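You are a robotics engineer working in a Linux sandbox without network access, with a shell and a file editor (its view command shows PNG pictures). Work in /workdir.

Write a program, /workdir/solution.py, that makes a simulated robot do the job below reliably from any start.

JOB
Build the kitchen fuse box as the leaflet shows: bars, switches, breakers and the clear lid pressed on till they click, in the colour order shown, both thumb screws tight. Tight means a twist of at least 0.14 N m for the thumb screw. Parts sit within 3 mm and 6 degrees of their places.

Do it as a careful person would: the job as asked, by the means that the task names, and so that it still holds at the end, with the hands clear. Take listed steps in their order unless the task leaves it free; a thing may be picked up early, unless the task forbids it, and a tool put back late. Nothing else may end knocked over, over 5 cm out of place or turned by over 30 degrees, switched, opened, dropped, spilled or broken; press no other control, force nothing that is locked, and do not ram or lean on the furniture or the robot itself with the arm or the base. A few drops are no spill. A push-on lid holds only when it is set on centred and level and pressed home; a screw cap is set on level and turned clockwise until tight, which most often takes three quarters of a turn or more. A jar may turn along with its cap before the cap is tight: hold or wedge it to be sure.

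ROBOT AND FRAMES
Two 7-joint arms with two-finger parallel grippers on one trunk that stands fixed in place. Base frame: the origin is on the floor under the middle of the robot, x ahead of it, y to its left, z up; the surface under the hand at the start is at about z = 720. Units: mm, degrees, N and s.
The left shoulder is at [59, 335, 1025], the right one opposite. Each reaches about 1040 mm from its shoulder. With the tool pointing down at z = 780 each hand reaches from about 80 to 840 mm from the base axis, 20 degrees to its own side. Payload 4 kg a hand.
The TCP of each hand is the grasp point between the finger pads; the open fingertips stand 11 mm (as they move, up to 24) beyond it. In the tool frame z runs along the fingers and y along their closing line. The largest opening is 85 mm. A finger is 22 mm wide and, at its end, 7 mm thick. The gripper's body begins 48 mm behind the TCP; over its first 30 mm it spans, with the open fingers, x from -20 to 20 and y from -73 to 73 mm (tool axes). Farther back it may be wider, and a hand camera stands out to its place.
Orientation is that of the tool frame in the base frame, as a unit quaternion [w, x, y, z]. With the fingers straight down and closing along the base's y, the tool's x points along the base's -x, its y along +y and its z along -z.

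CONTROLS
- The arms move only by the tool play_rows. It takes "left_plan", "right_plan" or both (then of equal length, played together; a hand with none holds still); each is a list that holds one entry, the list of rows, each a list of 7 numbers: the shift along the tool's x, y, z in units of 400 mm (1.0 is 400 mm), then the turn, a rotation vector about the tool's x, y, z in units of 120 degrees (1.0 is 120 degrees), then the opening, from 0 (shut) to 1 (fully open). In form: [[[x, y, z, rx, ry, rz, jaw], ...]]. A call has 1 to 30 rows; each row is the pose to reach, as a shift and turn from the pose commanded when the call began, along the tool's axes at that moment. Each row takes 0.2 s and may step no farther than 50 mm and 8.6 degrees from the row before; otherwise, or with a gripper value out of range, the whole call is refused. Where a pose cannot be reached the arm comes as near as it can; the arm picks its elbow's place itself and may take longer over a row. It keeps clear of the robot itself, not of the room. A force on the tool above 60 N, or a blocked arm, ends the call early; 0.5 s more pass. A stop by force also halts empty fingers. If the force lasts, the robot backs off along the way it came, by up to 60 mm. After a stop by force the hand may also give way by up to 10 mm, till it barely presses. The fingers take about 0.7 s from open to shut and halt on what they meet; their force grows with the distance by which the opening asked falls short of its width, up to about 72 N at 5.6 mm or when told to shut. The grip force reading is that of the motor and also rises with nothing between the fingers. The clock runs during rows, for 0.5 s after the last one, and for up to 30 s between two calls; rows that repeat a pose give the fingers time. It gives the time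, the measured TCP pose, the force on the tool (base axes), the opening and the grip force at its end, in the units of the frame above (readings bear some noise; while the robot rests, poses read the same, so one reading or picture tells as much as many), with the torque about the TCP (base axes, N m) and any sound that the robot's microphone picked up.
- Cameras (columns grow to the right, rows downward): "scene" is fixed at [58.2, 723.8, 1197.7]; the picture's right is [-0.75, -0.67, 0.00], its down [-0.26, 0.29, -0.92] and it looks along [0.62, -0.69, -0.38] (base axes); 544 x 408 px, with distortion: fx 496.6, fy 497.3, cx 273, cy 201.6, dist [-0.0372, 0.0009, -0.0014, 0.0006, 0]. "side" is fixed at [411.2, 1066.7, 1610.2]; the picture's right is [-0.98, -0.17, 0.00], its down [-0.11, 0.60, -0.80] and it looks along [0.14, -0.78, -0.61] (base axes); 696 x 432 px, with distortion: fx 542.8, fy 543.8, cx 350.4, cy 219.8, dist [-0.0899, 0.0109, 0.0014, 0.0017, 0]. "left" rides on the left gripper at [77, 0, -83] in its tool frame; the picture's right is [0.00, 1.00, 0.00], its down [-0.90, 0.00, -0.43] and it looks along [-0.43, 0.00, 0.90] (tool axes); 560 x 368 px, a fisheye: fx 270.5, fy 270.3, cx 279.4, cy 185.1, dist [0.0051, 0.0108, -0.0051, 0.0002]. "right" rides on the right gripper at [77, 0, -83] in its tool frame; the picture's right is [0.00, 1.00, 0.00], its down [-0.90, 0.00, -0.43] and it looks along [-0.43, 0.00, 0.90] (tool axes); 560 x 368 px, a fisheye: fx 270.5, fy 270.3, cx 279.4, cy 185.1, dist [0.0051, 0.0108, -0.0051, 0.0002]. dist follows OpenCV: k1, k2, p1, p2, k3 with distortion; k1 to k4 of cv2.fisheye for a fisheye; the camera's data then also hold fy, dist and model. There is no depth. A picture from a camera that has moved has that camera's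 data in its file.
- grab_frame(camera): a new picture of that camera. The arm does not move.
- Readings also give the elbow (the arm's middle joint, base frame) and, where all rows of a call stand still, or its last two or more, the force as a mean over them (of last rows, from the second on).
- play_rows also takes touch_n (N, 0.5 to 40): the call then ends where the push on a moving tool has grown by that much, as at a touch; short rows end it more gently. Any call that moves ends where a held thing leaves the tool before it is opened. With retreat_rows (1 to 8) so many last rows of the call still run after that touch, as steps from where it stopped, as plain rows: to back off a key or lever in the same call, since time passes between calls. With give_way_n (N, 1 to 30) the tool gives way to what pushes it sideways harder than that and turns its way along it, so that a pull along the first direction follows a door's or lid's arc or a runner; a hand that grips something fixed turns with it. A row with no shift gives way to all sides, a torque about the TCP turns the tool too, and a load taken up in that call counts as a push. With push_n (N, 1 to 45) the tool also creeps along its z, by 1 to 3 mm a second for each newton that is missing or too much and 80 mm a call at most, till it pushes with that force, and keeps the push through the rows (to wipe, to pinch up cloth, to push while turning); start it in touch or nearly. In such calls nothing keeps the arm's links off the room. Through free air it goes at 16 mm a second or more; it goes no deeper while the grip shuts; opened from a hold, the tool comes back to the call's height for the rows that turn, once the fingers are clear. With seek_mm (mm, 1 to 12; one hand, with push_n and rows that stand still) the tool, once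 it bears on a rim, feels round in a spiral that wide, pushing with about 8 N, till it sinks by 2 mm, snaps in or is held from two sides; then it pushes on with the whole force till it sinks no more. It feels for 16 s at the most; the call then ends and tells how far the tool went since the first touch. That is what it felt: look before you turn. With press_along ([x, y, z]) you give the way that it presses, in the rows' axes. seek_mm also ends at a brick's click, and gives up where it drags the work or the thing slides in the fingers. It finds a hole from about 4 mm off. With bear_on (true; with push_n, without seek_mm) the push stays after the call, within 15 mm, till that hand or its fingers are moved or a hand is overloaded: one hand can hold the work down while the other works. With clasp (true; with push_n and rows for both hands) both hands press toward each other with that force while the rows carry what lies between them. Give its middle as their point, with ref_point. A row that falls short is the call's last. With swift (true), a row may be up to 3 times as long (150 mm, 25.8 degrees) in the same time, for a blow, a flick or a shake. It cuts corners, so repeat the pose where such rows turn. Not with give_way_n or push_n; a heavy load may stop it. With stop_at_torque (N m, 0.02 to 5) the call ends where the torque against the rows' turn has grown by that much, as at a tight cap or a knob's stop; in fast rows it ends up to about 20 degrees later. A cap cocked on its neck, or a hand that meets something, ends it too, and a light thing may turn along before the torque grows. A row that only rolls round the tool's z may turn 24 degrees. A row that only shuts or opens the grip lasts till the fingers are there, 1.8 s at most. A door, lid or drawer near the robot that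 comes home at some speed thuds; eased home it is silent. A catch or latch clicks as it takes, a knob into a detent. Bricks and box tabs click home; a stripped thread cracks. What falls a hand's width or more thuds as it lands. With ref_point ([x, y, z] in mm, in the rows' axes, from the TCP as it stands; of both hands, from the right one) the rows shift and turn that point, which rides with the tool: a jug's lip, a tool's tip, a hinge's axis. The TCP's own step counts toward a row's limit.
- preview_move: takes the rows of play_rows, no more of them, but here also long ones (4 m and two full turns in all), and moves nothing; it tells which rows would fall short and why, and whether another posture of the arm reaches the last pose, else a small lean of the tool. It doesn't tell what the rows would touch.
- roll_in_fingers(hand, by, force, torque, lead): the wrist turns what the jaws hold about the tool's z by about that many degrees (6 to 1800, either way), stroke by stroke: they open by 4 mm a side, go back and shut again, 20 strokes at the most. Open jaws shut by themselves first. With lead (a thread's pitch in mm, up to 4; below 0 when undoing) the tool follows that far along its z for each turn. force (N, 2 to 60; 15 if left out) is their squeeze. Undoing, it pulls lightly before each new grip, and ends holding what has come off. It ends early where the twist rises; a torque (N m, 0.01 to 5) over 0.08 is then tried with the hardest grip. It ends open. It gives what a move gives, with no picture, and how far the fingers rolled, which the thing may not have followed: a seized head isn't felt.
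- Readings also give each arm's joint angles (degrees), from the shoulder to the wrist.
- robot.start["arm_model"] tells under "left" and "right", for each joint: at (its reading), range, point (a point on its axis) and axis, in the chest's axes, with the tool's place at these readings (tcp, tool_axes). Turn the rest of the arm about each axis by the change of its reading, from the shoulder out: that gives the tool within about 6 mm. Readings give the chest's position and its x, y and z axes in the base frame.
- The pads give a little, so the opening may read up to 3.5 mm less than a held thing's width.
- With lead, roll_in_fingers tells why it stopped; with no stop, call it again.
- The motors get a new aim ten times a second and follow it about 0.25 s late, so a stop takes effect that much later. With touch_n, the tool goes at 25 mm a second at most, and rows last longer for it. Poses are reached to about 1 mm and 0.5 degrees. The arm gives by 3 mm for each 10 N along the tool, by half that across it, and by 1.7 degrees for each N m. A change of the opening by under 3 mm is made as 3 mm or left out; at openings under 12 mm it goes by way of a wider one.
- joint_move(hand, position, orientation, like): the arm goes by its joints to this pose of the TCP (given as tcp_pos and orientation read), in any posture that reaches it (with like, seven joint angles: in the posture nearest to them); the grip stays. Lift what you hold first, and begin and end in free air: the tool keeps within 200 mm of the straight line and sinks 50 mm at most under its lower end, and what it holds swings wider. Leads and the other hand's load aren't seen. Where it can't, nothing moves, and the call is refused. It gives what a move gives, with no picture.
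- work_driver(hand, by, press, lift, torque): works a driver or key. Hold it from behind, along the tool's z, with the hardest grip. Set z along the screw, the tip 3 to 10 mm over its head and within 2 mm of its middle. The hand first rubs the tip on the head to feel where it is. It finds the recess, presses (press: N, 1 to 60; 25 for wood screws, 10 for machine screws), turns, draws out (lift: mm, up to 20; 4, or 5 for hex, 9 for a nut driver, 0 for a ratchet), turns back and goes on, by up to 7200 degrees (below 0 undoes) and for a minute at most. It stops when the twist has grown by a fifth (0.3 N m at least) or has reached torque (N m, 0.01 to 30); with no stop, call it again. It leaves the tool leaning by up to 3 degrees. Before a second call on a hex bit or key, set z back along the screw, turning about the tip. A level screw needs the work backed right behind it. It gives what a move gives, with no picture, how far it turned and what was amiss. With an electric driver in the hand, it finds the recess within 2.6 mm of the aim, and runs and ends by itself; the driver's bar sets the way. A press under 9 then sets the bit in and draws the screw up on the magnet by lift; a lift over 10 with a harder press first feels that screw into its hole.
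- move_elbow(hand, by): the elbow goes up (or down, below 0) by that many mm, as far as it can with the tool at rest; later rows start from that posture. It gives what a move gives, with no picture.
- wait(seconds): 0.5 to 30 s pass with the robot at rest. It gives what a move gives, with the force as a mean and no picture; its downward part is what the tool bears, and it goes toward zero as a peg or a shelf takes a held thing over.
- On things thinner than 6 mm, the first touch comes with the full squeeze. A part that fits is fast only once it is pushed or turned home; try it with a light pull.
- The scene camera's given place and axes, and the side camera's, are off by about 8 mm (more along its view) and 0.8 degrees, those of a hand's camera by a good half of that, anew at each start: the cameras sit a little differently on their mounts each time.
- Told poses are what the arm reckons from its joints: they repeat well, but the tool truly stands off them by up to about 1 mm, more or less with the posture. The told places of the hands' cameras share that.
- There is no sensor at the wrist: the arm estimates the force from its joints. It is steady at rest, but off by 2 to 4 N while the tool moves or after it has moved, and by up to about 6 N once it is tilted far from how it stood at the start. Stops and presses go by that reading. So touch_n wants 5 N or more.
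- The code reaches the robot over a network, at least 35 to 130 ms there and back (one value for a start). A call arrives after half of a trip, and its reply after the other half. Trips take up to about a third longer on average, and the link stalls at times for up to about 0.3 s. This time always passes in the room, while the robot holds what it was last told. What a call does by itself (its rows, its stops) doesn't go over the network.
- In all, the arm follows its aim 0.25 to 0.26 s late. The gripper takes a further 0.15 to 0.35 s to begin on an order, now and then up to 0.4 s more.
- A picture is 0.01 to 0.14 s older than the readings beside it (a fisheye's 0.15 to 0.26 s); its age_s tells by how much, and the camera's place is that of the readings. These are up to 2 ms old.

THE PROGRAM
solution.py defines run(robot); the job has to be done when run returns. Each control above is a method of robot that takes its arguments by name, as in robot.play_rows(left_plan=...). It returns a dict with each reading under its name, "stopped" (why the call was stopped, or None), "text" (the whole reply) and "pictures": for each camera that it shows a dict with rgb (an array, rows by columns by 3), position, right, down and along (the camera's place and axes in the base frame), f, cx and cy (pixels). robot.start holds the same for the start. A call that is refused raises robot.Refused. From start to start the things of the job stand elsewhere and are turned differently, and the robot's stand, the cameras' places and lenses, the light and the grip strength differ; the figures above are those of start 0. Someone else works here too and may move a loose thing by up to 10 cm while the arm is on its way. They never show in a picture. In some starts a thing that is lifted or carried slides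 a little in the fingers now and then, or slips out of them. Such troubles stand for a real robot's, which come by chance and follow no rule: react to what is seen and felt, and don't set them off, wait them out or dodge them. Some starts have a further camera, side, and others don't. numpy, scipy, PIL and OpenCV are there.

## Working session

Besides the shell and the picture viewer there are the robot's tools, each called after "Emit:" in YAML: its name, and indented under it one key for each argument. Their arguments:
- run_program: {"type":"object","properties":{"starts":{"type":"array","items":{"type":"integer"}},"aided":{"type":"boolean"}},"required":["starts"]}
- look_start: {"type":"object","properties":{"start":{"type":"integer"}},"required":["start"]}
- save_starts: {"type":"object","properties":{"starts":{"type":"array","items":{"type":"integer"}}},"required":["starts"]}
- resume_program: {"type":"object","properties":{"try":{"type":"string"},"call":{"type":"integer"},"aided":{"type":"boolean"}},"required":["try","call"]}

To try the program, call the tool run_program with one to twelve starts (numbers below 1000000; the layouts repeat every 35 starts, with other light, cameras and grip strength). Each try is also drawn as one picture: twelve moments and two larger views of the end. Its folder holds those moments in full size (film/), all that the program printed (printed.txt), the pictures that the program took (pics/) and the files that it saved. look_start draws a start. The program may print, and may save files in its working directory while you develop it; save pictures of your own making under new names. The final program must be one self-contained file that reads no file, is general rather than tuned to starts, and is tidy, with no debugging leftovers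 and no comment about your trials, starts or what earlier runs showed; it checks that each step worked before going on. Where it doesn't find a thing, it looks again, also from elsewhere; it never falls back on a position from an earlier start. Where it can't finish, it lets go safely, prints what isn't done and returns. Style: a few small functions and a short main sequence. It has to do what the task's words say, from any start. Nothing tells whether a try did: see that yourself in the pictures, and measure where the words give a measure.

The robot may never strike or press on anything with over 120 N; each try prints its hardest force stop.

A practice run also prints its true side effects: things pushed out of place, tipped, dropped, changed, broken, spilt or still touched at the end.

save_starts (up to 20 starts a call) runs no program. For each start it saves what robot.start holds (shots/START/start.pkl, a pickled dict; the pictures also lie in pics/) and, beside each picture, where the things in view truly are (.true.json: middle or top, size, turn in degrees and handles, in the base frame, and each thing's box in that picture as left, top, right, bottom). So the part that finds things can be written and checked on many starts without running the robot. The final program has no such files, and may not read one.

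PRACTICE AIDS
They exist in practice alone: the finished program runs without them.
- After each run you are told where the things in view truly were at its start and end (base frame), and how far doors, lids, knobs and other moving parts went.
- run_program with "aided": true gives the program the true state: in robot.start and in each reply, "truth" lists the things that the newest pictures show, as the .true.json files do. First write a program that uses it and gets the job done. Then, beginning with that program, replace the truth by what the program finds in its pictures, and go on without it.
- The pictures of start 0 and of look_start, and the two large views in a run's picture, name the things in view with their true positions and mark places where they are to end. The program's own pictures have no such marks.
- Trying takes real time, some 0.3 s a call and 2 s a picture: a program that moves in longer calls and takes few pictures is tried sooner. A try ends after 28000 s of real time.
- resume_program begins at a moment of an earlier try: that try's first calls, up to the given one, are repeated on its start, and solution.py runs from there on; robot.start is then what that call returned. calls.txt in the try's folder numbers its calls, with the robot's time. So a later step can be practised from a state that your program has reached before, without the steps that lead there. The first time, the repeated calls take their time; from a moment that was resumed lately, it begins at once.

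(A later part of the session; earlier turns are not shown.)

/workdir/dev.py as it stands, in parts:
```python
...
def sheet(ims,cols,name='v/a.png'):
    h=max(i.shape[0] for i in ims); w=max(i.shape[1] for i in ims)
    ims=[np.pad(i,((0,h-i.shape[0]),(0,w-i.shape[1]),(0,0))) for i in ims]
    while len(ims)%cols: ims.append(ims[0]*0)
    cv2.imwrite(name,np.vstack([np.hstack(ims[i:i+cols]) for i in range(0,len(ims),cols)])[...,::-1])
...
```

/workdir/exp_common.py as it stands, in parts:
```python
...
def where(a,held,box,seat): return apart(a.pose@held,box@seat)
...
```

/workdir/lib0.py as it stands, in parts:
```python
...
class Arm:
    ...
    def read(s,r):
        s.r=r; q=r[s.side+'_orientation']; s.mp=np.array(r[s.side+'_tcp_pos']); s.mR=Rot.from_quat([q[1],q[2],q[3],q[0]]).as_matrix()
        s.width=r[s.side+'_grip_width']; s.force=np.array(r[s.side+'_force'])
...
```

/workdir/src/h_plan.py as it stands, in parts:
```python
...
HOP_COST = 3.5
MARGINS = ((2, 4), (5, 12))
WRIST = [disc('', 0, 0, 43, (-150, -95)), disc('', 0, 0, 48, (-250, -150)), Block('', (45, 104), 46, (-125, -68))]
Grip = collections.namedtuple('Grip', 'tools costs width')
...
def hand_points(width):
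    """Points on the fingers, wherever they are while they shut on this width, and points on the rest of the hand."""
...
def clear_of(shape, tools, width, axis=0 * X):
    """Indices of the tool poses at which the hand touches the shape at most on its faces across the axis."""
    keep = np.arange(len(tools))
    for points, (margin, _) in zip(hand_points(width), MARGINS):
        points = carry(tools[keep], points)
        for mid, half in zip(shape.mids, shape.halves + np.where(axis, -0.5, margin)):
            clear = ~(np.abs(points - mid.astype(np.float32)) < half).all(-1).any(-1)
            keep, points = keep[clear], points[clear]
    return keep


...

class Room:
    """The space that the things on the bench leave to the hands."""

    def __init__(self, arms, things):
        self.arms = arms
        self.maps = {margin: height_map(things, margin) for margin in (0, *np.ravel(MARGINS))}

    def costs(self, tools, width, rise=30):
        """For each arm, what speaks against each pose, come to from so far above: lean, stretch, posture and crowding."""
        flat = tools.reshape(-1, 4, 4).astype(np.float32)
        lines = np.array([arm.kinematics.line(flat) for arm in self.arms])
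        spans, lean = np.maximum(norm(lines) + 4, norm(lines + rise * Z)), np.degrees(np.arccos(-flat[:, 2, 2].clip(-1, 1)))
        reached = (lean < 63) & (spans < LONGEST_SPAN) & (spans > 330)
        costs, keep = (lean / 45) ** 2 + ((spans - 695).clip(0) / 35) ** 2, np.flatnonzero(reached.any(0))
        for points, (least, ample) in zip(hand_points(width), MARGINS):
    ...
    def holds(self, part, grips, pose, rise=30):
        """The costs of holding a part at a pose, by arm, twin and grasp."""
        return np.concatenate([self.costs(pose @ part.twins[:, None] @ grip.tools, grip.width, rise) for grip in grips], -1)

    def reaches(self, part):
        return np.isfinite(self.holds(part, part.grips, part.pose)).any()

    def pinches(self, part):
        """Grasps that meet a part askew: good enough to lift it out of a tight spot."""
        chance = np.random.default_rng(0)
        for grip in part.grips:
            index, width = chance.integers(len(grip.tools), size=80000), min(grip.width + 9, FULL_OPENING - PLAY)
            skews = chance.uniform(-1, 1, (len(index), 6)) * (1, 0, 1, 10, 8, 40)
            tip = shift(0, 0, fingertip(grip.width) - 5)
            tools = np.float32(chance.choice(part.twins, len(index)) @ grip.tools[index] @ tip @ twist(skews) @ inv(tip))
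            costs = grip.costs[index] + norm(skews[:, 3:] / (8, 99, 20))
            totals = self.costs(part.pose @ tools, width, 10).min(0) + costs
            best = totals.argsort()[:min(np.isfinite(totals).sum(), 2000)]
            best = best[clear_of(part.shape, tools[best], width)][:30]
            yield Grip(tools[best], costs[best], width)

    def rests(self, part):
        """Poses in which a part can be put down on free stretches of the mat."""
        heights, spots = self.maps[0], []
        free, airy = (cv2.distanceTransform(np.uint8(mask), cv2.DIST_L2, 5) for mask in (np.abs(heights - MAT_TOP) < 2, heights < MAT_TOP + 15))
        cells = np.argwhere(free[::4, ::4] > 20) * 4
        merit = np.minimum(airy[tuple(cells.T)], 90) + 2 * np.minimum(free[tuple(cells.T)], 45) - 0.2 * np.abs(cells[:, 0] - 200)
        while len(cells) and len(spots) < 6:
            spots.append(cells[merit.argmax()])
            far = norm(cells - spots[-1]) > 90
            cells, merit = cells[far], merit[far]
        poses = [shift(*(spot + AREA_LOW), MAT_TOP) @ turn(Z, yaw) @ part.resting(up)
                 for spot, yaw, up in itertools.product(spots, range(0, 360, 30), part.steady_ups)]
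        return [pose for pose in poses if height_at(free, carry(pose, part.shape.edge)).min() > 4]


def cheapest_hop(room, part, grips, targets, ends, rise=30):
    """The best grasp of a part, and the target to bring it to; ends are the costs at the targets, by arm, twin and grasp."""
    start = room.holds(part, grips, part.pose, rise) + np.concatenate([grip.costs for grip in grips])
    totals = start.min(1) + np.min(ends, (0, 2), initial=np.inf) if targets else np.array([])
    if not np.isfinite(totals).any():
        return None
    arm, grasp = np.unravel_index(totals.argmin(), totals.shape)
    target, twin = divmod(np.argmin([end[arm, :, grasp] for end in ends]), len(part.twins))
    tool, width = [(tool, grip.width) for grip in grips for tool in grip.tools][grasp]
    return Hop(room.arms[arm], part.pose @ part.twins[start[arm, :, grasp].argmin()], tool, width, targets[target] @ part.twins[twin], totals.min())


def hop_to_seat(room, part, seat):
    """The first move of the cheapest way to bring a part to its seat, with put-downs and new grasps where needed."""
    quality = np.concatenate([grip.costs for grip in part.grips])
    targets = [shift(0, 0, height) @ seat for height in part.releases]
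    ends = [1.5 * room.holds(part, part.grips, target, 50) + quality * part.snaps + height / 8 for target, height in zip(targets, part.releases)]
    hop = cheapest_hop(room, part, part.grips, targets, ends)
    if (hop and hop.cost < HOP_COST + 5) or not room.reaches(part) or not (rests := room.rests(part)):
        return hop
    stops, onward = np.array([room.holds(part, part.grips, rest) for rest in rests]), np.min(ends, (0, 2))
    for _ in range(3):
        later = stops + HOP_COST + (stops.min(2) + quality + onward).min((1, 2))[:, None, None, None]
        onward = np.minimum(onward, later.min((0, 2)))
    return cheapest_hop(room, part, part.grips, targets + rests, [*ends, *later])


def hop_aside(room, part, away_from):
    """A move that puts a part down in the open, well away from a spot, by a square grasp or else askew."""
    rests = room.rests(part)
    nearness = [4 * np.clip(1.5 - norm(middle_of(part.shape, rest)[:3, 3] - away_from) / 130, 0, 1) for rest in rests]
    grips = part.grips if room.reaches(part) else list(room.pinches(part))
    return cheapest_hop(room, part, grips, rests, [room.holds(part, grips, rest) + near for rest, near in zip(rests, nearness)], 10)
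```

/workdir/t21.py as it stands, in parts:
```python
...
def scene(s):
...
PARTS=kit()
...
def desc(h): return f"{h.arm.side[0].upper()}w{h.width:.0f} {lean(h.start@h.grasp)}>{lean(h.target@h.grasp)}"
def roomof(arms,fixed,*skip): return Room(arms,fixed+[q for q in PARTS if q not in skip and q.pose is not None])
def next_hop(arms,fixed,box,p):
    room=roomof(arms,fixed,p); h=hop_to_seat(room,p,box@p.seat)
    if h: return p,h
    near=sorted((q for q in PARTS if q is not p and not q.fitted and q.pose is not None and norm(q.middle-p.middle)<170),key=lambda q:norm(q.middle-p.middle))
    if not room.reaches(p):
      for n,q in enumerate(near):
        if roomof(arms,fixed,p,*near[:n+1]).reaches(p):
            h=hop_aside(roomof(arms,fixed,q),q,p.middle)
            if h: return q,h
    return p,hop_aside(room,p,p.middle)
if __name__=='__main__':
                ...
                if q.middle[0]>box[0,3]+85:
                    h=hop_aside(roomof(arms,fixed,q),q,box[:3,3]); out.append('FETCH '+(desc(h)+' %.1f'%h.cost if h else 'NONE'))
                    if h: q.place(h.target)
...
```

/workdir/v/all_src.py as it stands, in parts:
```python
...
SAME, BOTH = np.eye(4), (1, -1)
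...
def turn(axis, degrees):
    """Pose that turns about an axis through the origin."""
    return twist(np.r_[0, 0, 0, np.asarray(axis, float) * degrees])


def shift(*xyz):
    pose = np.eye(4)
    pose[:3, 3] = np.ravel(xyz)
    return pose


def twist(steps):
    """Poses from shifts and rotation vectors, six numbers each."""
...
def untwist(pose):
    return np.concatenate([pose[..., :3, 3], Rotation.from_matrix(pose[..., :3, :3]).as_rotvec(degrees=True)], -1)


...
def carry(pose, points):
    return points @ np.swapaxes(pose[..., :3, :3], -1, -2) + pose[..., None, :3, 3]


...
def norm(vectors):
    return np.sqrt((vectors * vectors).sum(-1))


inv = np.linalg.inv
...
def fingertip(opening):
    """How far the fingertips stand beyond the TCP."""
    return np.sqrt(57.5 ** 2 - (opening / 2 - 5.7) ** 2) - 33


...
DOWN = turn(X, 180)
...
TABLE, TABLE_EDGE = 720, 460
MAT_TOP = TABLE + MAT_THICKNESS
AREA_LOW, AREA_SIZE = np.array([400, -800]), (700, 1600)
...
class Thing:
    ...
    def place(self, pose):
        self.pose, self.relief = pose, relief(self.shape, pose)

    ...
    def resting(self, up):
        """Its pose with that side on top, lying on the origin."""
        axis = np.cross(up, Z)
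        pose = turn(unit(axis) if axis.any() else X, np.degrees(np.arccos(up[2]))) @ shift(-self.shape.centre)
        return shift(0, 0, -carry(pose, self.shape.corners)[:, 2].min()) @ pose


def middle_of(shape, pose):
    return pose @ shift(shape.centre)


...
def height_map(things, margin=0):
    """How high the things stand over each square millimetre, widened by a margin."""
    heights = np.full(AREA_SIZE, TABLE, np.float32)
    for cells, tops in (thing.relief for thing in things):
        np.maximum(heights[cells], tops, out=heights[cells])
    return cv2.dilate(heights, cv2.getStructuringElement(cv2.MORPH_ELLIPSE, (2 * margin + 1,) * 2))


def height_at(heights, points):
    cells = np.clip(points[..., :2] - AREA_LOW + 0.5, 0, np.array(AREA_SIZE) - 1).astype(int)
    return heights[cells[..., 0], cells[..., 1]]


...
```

```bash
cd /workdir; python3 - <<'E'
import re
s=open('src/h_plan.py').read()
a=s.index("    def pinches(self, part):"); b=s.index("    def rests(self, part):")
s=s[:a]+'''    def pinches(self, part):
        """Grasps that meet a small part askew from the robot's side: good enough to lift it out of a tight spot."""
        chance, found = np.random.default_rng(0), []
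        for _ in range(50):
            tips = twist(chance.uniform((-16, 0, -3, 0, 0, 0), (16, 0, 8, 0, 0, 0), (8000, 6)))
            turns = twist(np.zeros((len(tips), 6)))
            turns[:, :3, :3] = Rotation.from_euler('ZXY', chance.uniform((-55, -14, -40), (55, 14, -5), (len(tips), 3)), degrees=True).as_matrix()
            tips = inv(part.pose) @ shift(carry(part.pose, part.grips[0].spot[None])) @ turns @ DOWN @ tips
            found.append(pinched(part.shape, tips, 0.75 * part.grips[0].width))
        tools, slants, widths = map(np.concatenate, zip(*found))
        for width in np.unique(widths):
            own = np.flatnonzero(widths == width)
            totals = self.costs(part.pose @ tools[own], width, 10).min(0) + 4 * slants[own]
            best = own[totals.argsort()[:min(np.isfinite(totals).sum(), 20)]]
            yield Grip(tools[best], 4 * slants[best], width)

'''+s[b:]
s=s.replace('''class Room:
    """The space that the things on the bench leave to the hands."""

    def __init__(self, arms, things):
        self.arms = arms
        self.maps = {margin: height_map(things, margin) for margin in (0, *np.ravel(MARGINS))}
''','''def pinched(shape, tips, least):
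    """For fingertip poses at which the pads would meet a shape nearly face to face: tool poses, slants and widths."""
    local = carry(np.float32(inv(tips)), np.float32(shape.edge))
    x, y, z = np.moveaxis(local, -1, 0)
    between, on_pad, contacts = (np.abs(x) < 12) & (z < 1), (np.abs(x) < 9.5) & (z < -1.5), []
    for side in BOTH:
        met = on_pad & (side * y > np.where(between, side * y, -99).max(1, keepdims=True) - 1)
        contacts.append(np.where(met.any(1)[:, None], (met[:, None] @ local)[:, 0] / met.sum(1, keepdims=True).clip(1), -side * 99))
    across, middle = contacts[0] - contacts[1], (contacts[0] + contacts[1]) / 2
    slants, widths = norm(across[:, ::2]) / across[:, 1].clip(1), np.ceil(across[:, 1] / 3 + 0.3).astype(int) * 3
    good = (across[:, 1] > least) & (slants < 0.5)
    return (tips @ twist(np.c_[middle * Y - fingertip(least / 0.75) * Z, 0 * middle]))[good], slants[good], widths[good]


class Room:
    """The space that the things on the bench leave to the hands."""

    def __init__(self, arms, things, margins=MARGINS):
        self.arms, self.margins = arms, margins
        self.maps = {margin: height_map(things, margin) for margin in (0, *np.ravel(margins))}
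''')
s=s.replace("zip(hand_points(width), MARGINS):\n            points = carry(flat","zip(hand_points(width), self.margins):\n            points = carry(flat")
s=s.replace("MARGINS = ((2, 4), (5, 12))","MARGINS, TIGHT = ((2, 4), (5, 12)), ((1, 4), (4, 12))")
s=s.replace("shift(carry(part.pose, part.grips[0].spot[None]))","shift(part.middle)")
open('src/h_plan.py','w').write(s)
t=open('t21.py').read()
t=t.replace("def roomof(arms,fixed,*skip): return Room(arms,fixed+[q for q in PARTS if q not in skip and q.pose is not None])","def roomof(arms,fixed,*skip,m=MARGINS): return Room(arms,fixed+[q for q in PARTS if q not in skip and q.pose is not None],m)")
t=t.replace("return p,hop_aside(room,p,p.middle)","return p,hop_aside(roomof(arms,fixed,p,m=TIGHT),p,p.middle)")
t=t.replace("h=hop_aside(roomof(arms,fixed,q),q,box[:3,3])","h=hop_aside(roomof(arms,fixed,q,m=TIGHT),q,box[:3,3])")
open('t21.py','w').write(t)
E
cat > t27.py <<'E'
exec(open('/workdir/t21.py').read().split("if __name__")[0])
for s in map(int,sys.argv[1:]):
    box,arms,fixed=scene(s); q=[q for q in PARTS[16:18] if q.middle[0]>box[0,3]+85][0]
    for p in PARTS[:15]: p.place(box@p.seat)
    t=time.time(); room=roomof(arms,fixed,q,m=TIGHT); G=list(room.pinches(q)); t1=time.time()-t
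    h=cheapest_hop(room,q,G,(r:=room.rests(q)),[room.holds(q,G,x) for x in r],10)
    print(s,[(int(g.width),len(g.tools)) for g in G],'%.1f %.1f'%(t1,time.time()-t),h and (desc(h),round(float(h.cost),1)),flush=True)
E
export OMP_NUM_THREADS=1; (timeout 500 python3 t27.py 3 4 11 18 20 21 23 > v/o1.txt 2>&1 &  timeout 500 python3 t27.py 27 28 30 31 32 33 > v/o2.txt 2>&1; wait); cat v/o1.txt v/o2.txt
```

```text
3 [(18, 0), (21, 20), (24, 20), (27, 20), (30, 20), (33, 20), (36, 7)] 11.5 12.7 ('Rw21 25>4', 0.9)
4 [(18, 11), (21, 20), (24, 7), (27, 0), (30, 0), (33, 0), (36, 0)] 10.7 11.5 ('Lw18 19>17', 2.2)
11 [(18, 12), (21, 20), (24, 0), (27, 0), (30, 0), (33, 20), (36, 0)] 10.2 11.0 ('Rw33 18>15', 1.8)
18 [(18, 1), (21, 0), (24, 0), (27, 0), (30, 0), (33, 20), (36, 0)] 10.3 10.9 ('Rw33 21>8', 1.3)
20 [(18, 2), (21, 6), (24, 0), (27, 0), (30, 0), (33, 20), (36, 0)] 10.5 11.3 ('Lw33 20>23', 1.6)
21 [(18, 20), (21, 20), (24, 20), (27, 0), (30, 0), (33, 20), (36, 0)] 10.5 12.0 ('Rw21 26>21', 1.8)
23 [(18, 0), (21, 20), (24, 20), (27, 0), (30, 0), (33, 0), (36, 0)] 11.6 12.4 ('Rw21 15>4', 0.7)
27 [(21, 20), (24, 0), (27, 0), (30, 0), (33, 0)] 11.5 12.1 ('Rw21 24>21', 1.6)
28 [(18, 20), (21, 20), (24, 20), (27, 0), (30, 8), (33, 20), (36, 20)] 11.5 13.3 ('Rw33 20>3', 0.2)
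30 [(18, 2), (21, 4), (24, 0), (27, 0), (30, 0), (33, 20), (36, 1)] 10.0 10.5 ('Lw33 26>19', 1.8)
31 [(21, 20), (24, 1), (27, 0), (30, 0), (33, 0)] 12.2 12.7 ('Rw21 18>10', 1.3)
32 [(18, 1), (21, 20), (24, 20), (27, 15), (30, 0), (33, 0), (36, 0)] 10.6 11.7 ('Rw21 28>21', 0.8)
33 [(18, 0), (21, 20), (24, 20), (27, 0), (30, 0), (33, 0), (36, 0)] 12.0 12.8 ('Rw21 27>20', 0.7)
```

```bash
cd /workdir; export OMP_NUM_THREADS=1; (timeout 2500 python3 t21.py 5 23 31 22 20 26 9 18 12 0 1 2 3 4 6 7 10 > v/p1.txt 2>&1 &  timeout 2500 python3 t21.py 11 13 14 15 16 17 19 21 24 25 27 28 29 30 32 33 34 > v/p2.txt 2>&1 &) ; sleep 420; cat v/p1.txt v/p2.txt
```

```text
5 18s 
23 41s FETCH Rw21 15>4 0.7
31 37s FETCH Rw21 18>10 1.3
22 28s green b black:Rw18 15>15,Rw27 3>0,Lw56 60>30,Rw56 15>15 | cover NONE
20 110s blue ba Lw56 2>0,Lw56 0>0,Rw56 0>0,Rw56 0>0,Rw56 0>0,Rw56 0>0,Rw56 0>0 | green b Rw56 4>0,Rw56 15>15,Rw56 15>15,Rw56 15>15,Rw56 15>15,Rw56 15>15,Rw56 15>15 | FETCH Lw33 20>23 1.6
26 48s blue ba black:Rw18 15>15,Rw56 2>0,Lw56 60>30,Lw56 30>30
9 41s 
18 41s FETCH Rw33 21>8 1.3
12 27s earth l purpl:Rw18 0>0,Rw49 26>30,Rw45 0>0,Rw45 60>30
0 15s green b black:Rw45 1>0,Rw56 15>15,Lw56 60>30,Rw56 15>15
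11 28s FETCH Rw33 18>15 1.8
13 37s 
14 28s 
15 32s 
16 39s thumb s thumb:Rw20 27>60,Rw20 44>45,Rw20 60>30
17 21s 
19 21s 
21 45s FETCH Rw21 26>21 1.8
24 30s 
25 31s 
27 30s FETCH Rw20 19>15 3.8
28 25s FETCH Rw33 20>3 0.2
29 35s 
```

```bash
cd /workdir; export OMP_NUM_THREADS=1; tail -n 8 v/p1.txt; tail -n 5 v/p2.txt; cat > t28.py <<'E'
exec(open('/workdir/t21.py').read().split("if __name__")[0])
ims=[]
for s,idx in ((20,3),(22,15)):
    box,arms,fixed=scene(s)
    for p in PARTS[:idx]: p.place(box@p.seat)
    p=PARTS[idx]; room=roomof(arms,fixed,p); print(s,p.name,untwist(p.pose),len(room.rests(p)),sorted({tuple(middle_of(p.shape,r)[:2,3].round()) for r in room.rests(p)}))
    H=height_map(fixed+[q for q in PARTS if q.pose is not None]); im=cv2.applyColorMap(((H-720)*2.5).clip(0,255).astype(np.uint8),cv2.COLORMAP_TURBO)[::-1,::-1,::-1][150:].copy()
    for r in room.rests(p):
        c=middle_of(p.shape,r)[:2,3]-AREA_LOW; cv2.circle(im,(int(1599-c[1]),int(699-c[0]-150)),4,(255,255,255),-1)
    ims.append(cv2.resize(im[:,150:1450],None,fx=.8,fy=.8))
sheet(ims,1)
E
python3 t28.py
```

```text
26 48s blue ba black:Rw18 15>15,Rw56 2>0,Lw56 60>30,Lw56 30>30
9 41s 
18 41s FETCH Rw33 21>8 1.3
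12 27s earth l purpl:Rw18 0>0,Rw49 26>30,Rw45 0>0,Rw45 60>30
0 15s green b black:Rw45 1>0,Rw56 15>15,Lw56 60>30,Rw56 15>15
1 42s 
2 45s 
3 72s FETCH Rw21 25>4 0.9
29 35s 
30 29s FETCH Lw33 26>19 1.8
32 18s blank module MISSING | FETCH Lw20 33>30 2.6
33 55s FETCH Rw20 22>15 2.9
34 30s 
20 blue bar [ 533.92 -196.1   737.95 -116.35  -17.21 -119.62] 88 [(np.float64(568.0), np.float64(-380.0)), (np.float64(568.0), np.float64(-200.0)), (np.float64(584.0), np.float64(148.0)), (np.float64(588.0), np.float64(-104.0)), (np.float64(624.0), np.float64(-304.0)), (np.float64(660.0), np.float64(-200.0))]
22 cover [784.77 356.05 730.46  -4.12   0.93 -80.89] 0 []
```

View /workdir/v/a.png

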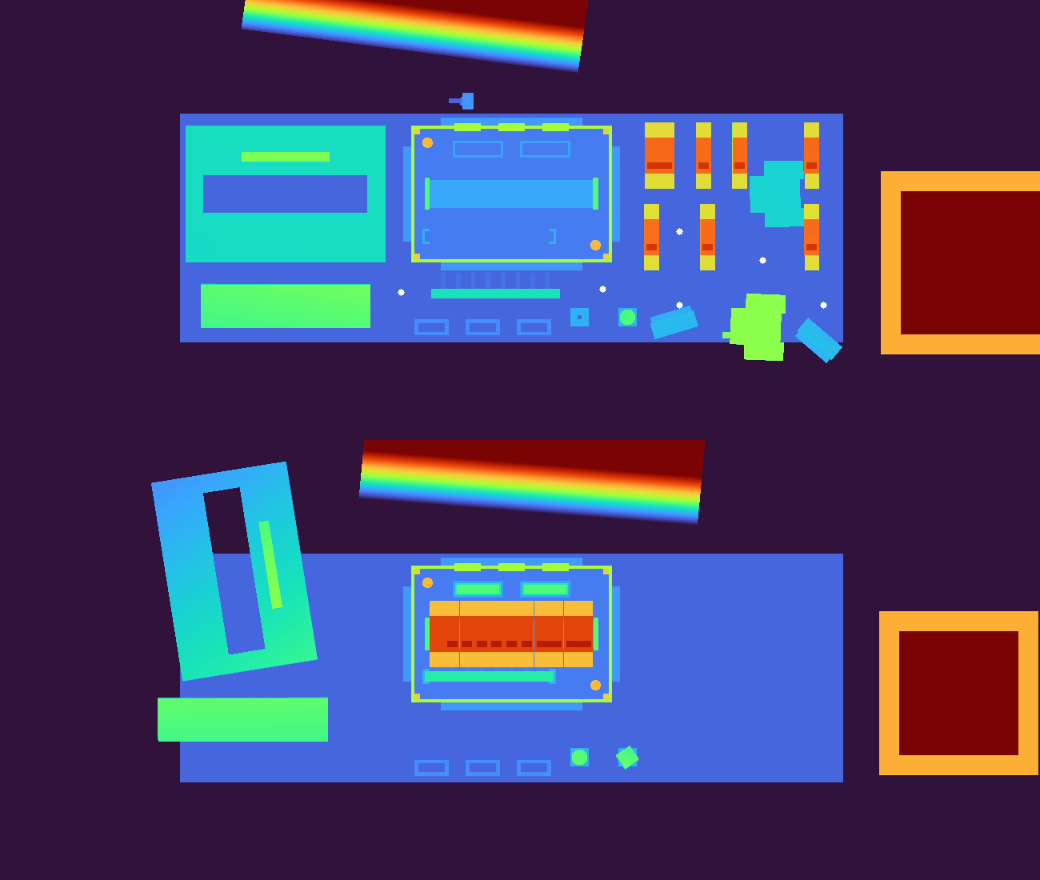

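```bash
cd /workdir; python3 - <<'E'
s=open('src/h_plan.py').read()
a=s.index("    def rests(self, part):"); b=s.index("def cheapest_hop")
s=s[:a]+'''    def rests(self, part, on_table=False):
        """Poses in which a part can be put down on free stretches of the mat, or lying on the table in front of it."""
        heights, size, spots = self.maps[0], norm(part.shape.high - part.shape.low) / 2, []
        floor, ground = (TABLE, np.roll(heights, -58, 0) > MAT_TOP - 2) if on_table else (MAT_TOP, heights > MAT_TOP - 2)
        clear, airy, footing = (cv2.distanceTransform(np.uint8(mask), cv2.DIST_L2, 5) for mask in (heights < floor + 2, heights < MAT_TOP + 15, ground))
        space = np.minimum(clear, footing * max(1, size / 75))
        cells = np.argwhere(space[::4, ::4] > 20) * 4
        merit = np.minimum(airy[tuple(cells.T)], 90) + 2 * np.minimum(space[tuple(cells.T)], max(45, size)) - 0.2 * np.abs(cells[:, 0] - 200)
        while len(cells) and len(spots) < 6:
            spots.append(cells[merit.argmax()])
            far = norm(cells - spots[-1]) > 90
            cells, merit = cells[far], merit[far]
        poses = [shift(*(spot + AREA_LOW), floor) @ turn(Z, yaw) @ part.resting(up)
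                 for spot, yaw, up in itertools.product(spots, range(0, 360, 30), part.steady_ups) if not (on_table and up[2])]
        core = part.shape.centre + (part.shape.edge - part.shape.centre) / max(1, size / 50)
        return [pose for pose in poses if min(height_at(clear, carry(pose, part.shape.edge)).min(), height_at(footing, carry(pose, core)).min()) > 4]


'''+s[b:]
a=s.index("    if (hop and hop.cost < HOP_COST + 5)"); b=s.index("def hop_aside")
s=s[:a]+'''    if (hop and hop.cost < HOP_COST + 5) or not room.reaches(part):
        return hop
    rests, stops = [], []
    for on_table in (False, True):
        more = room.rests(part, on_table)
        rests, stops = rests + more, stops + [room.holds(part, part.grips, rest) for rest in more]
        later, onward = [], np.min(ends, (0, 2))
        for _ in range(3 if rests else 0):
            later = np.array(stops) + HOP_COST + (np.min(stops, 2) + quality + onward).min((1, 2))[:, None, None, None]
            onward = np.minimum(onward, later.min((0, 2)))
        if hop := cheapest_hop(room, part, part.grips, targets + rests, [*ends, *later]):
            return hop


'''+s[b:]
open('src/h_plan.py','w').write(s)
E
export OMP_NUM_THREADS=1; cat v/p1.txt | tail -4; (timeout 500 python3 t21.py 20 > v/o1.txt 2>&1 &  timeout 500 python3 t21.py 22 > v/o2.txt 2>&1; wait); cat v/o1.txt v/o2.txt
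```

```text
2 45s 
3 72s FETCH Rw21 25>4 0.9
4 39s FETCH Lw18 19>17 2.2
6 22s 
20 93s FETCH Lw33 20>23 1.6
22 84s green b black:Rw18 0>0,Rw27 3>0,Lw56 60>30,Rw56 15>15 | cover Lw12 12>15,Lw12 30>30
```

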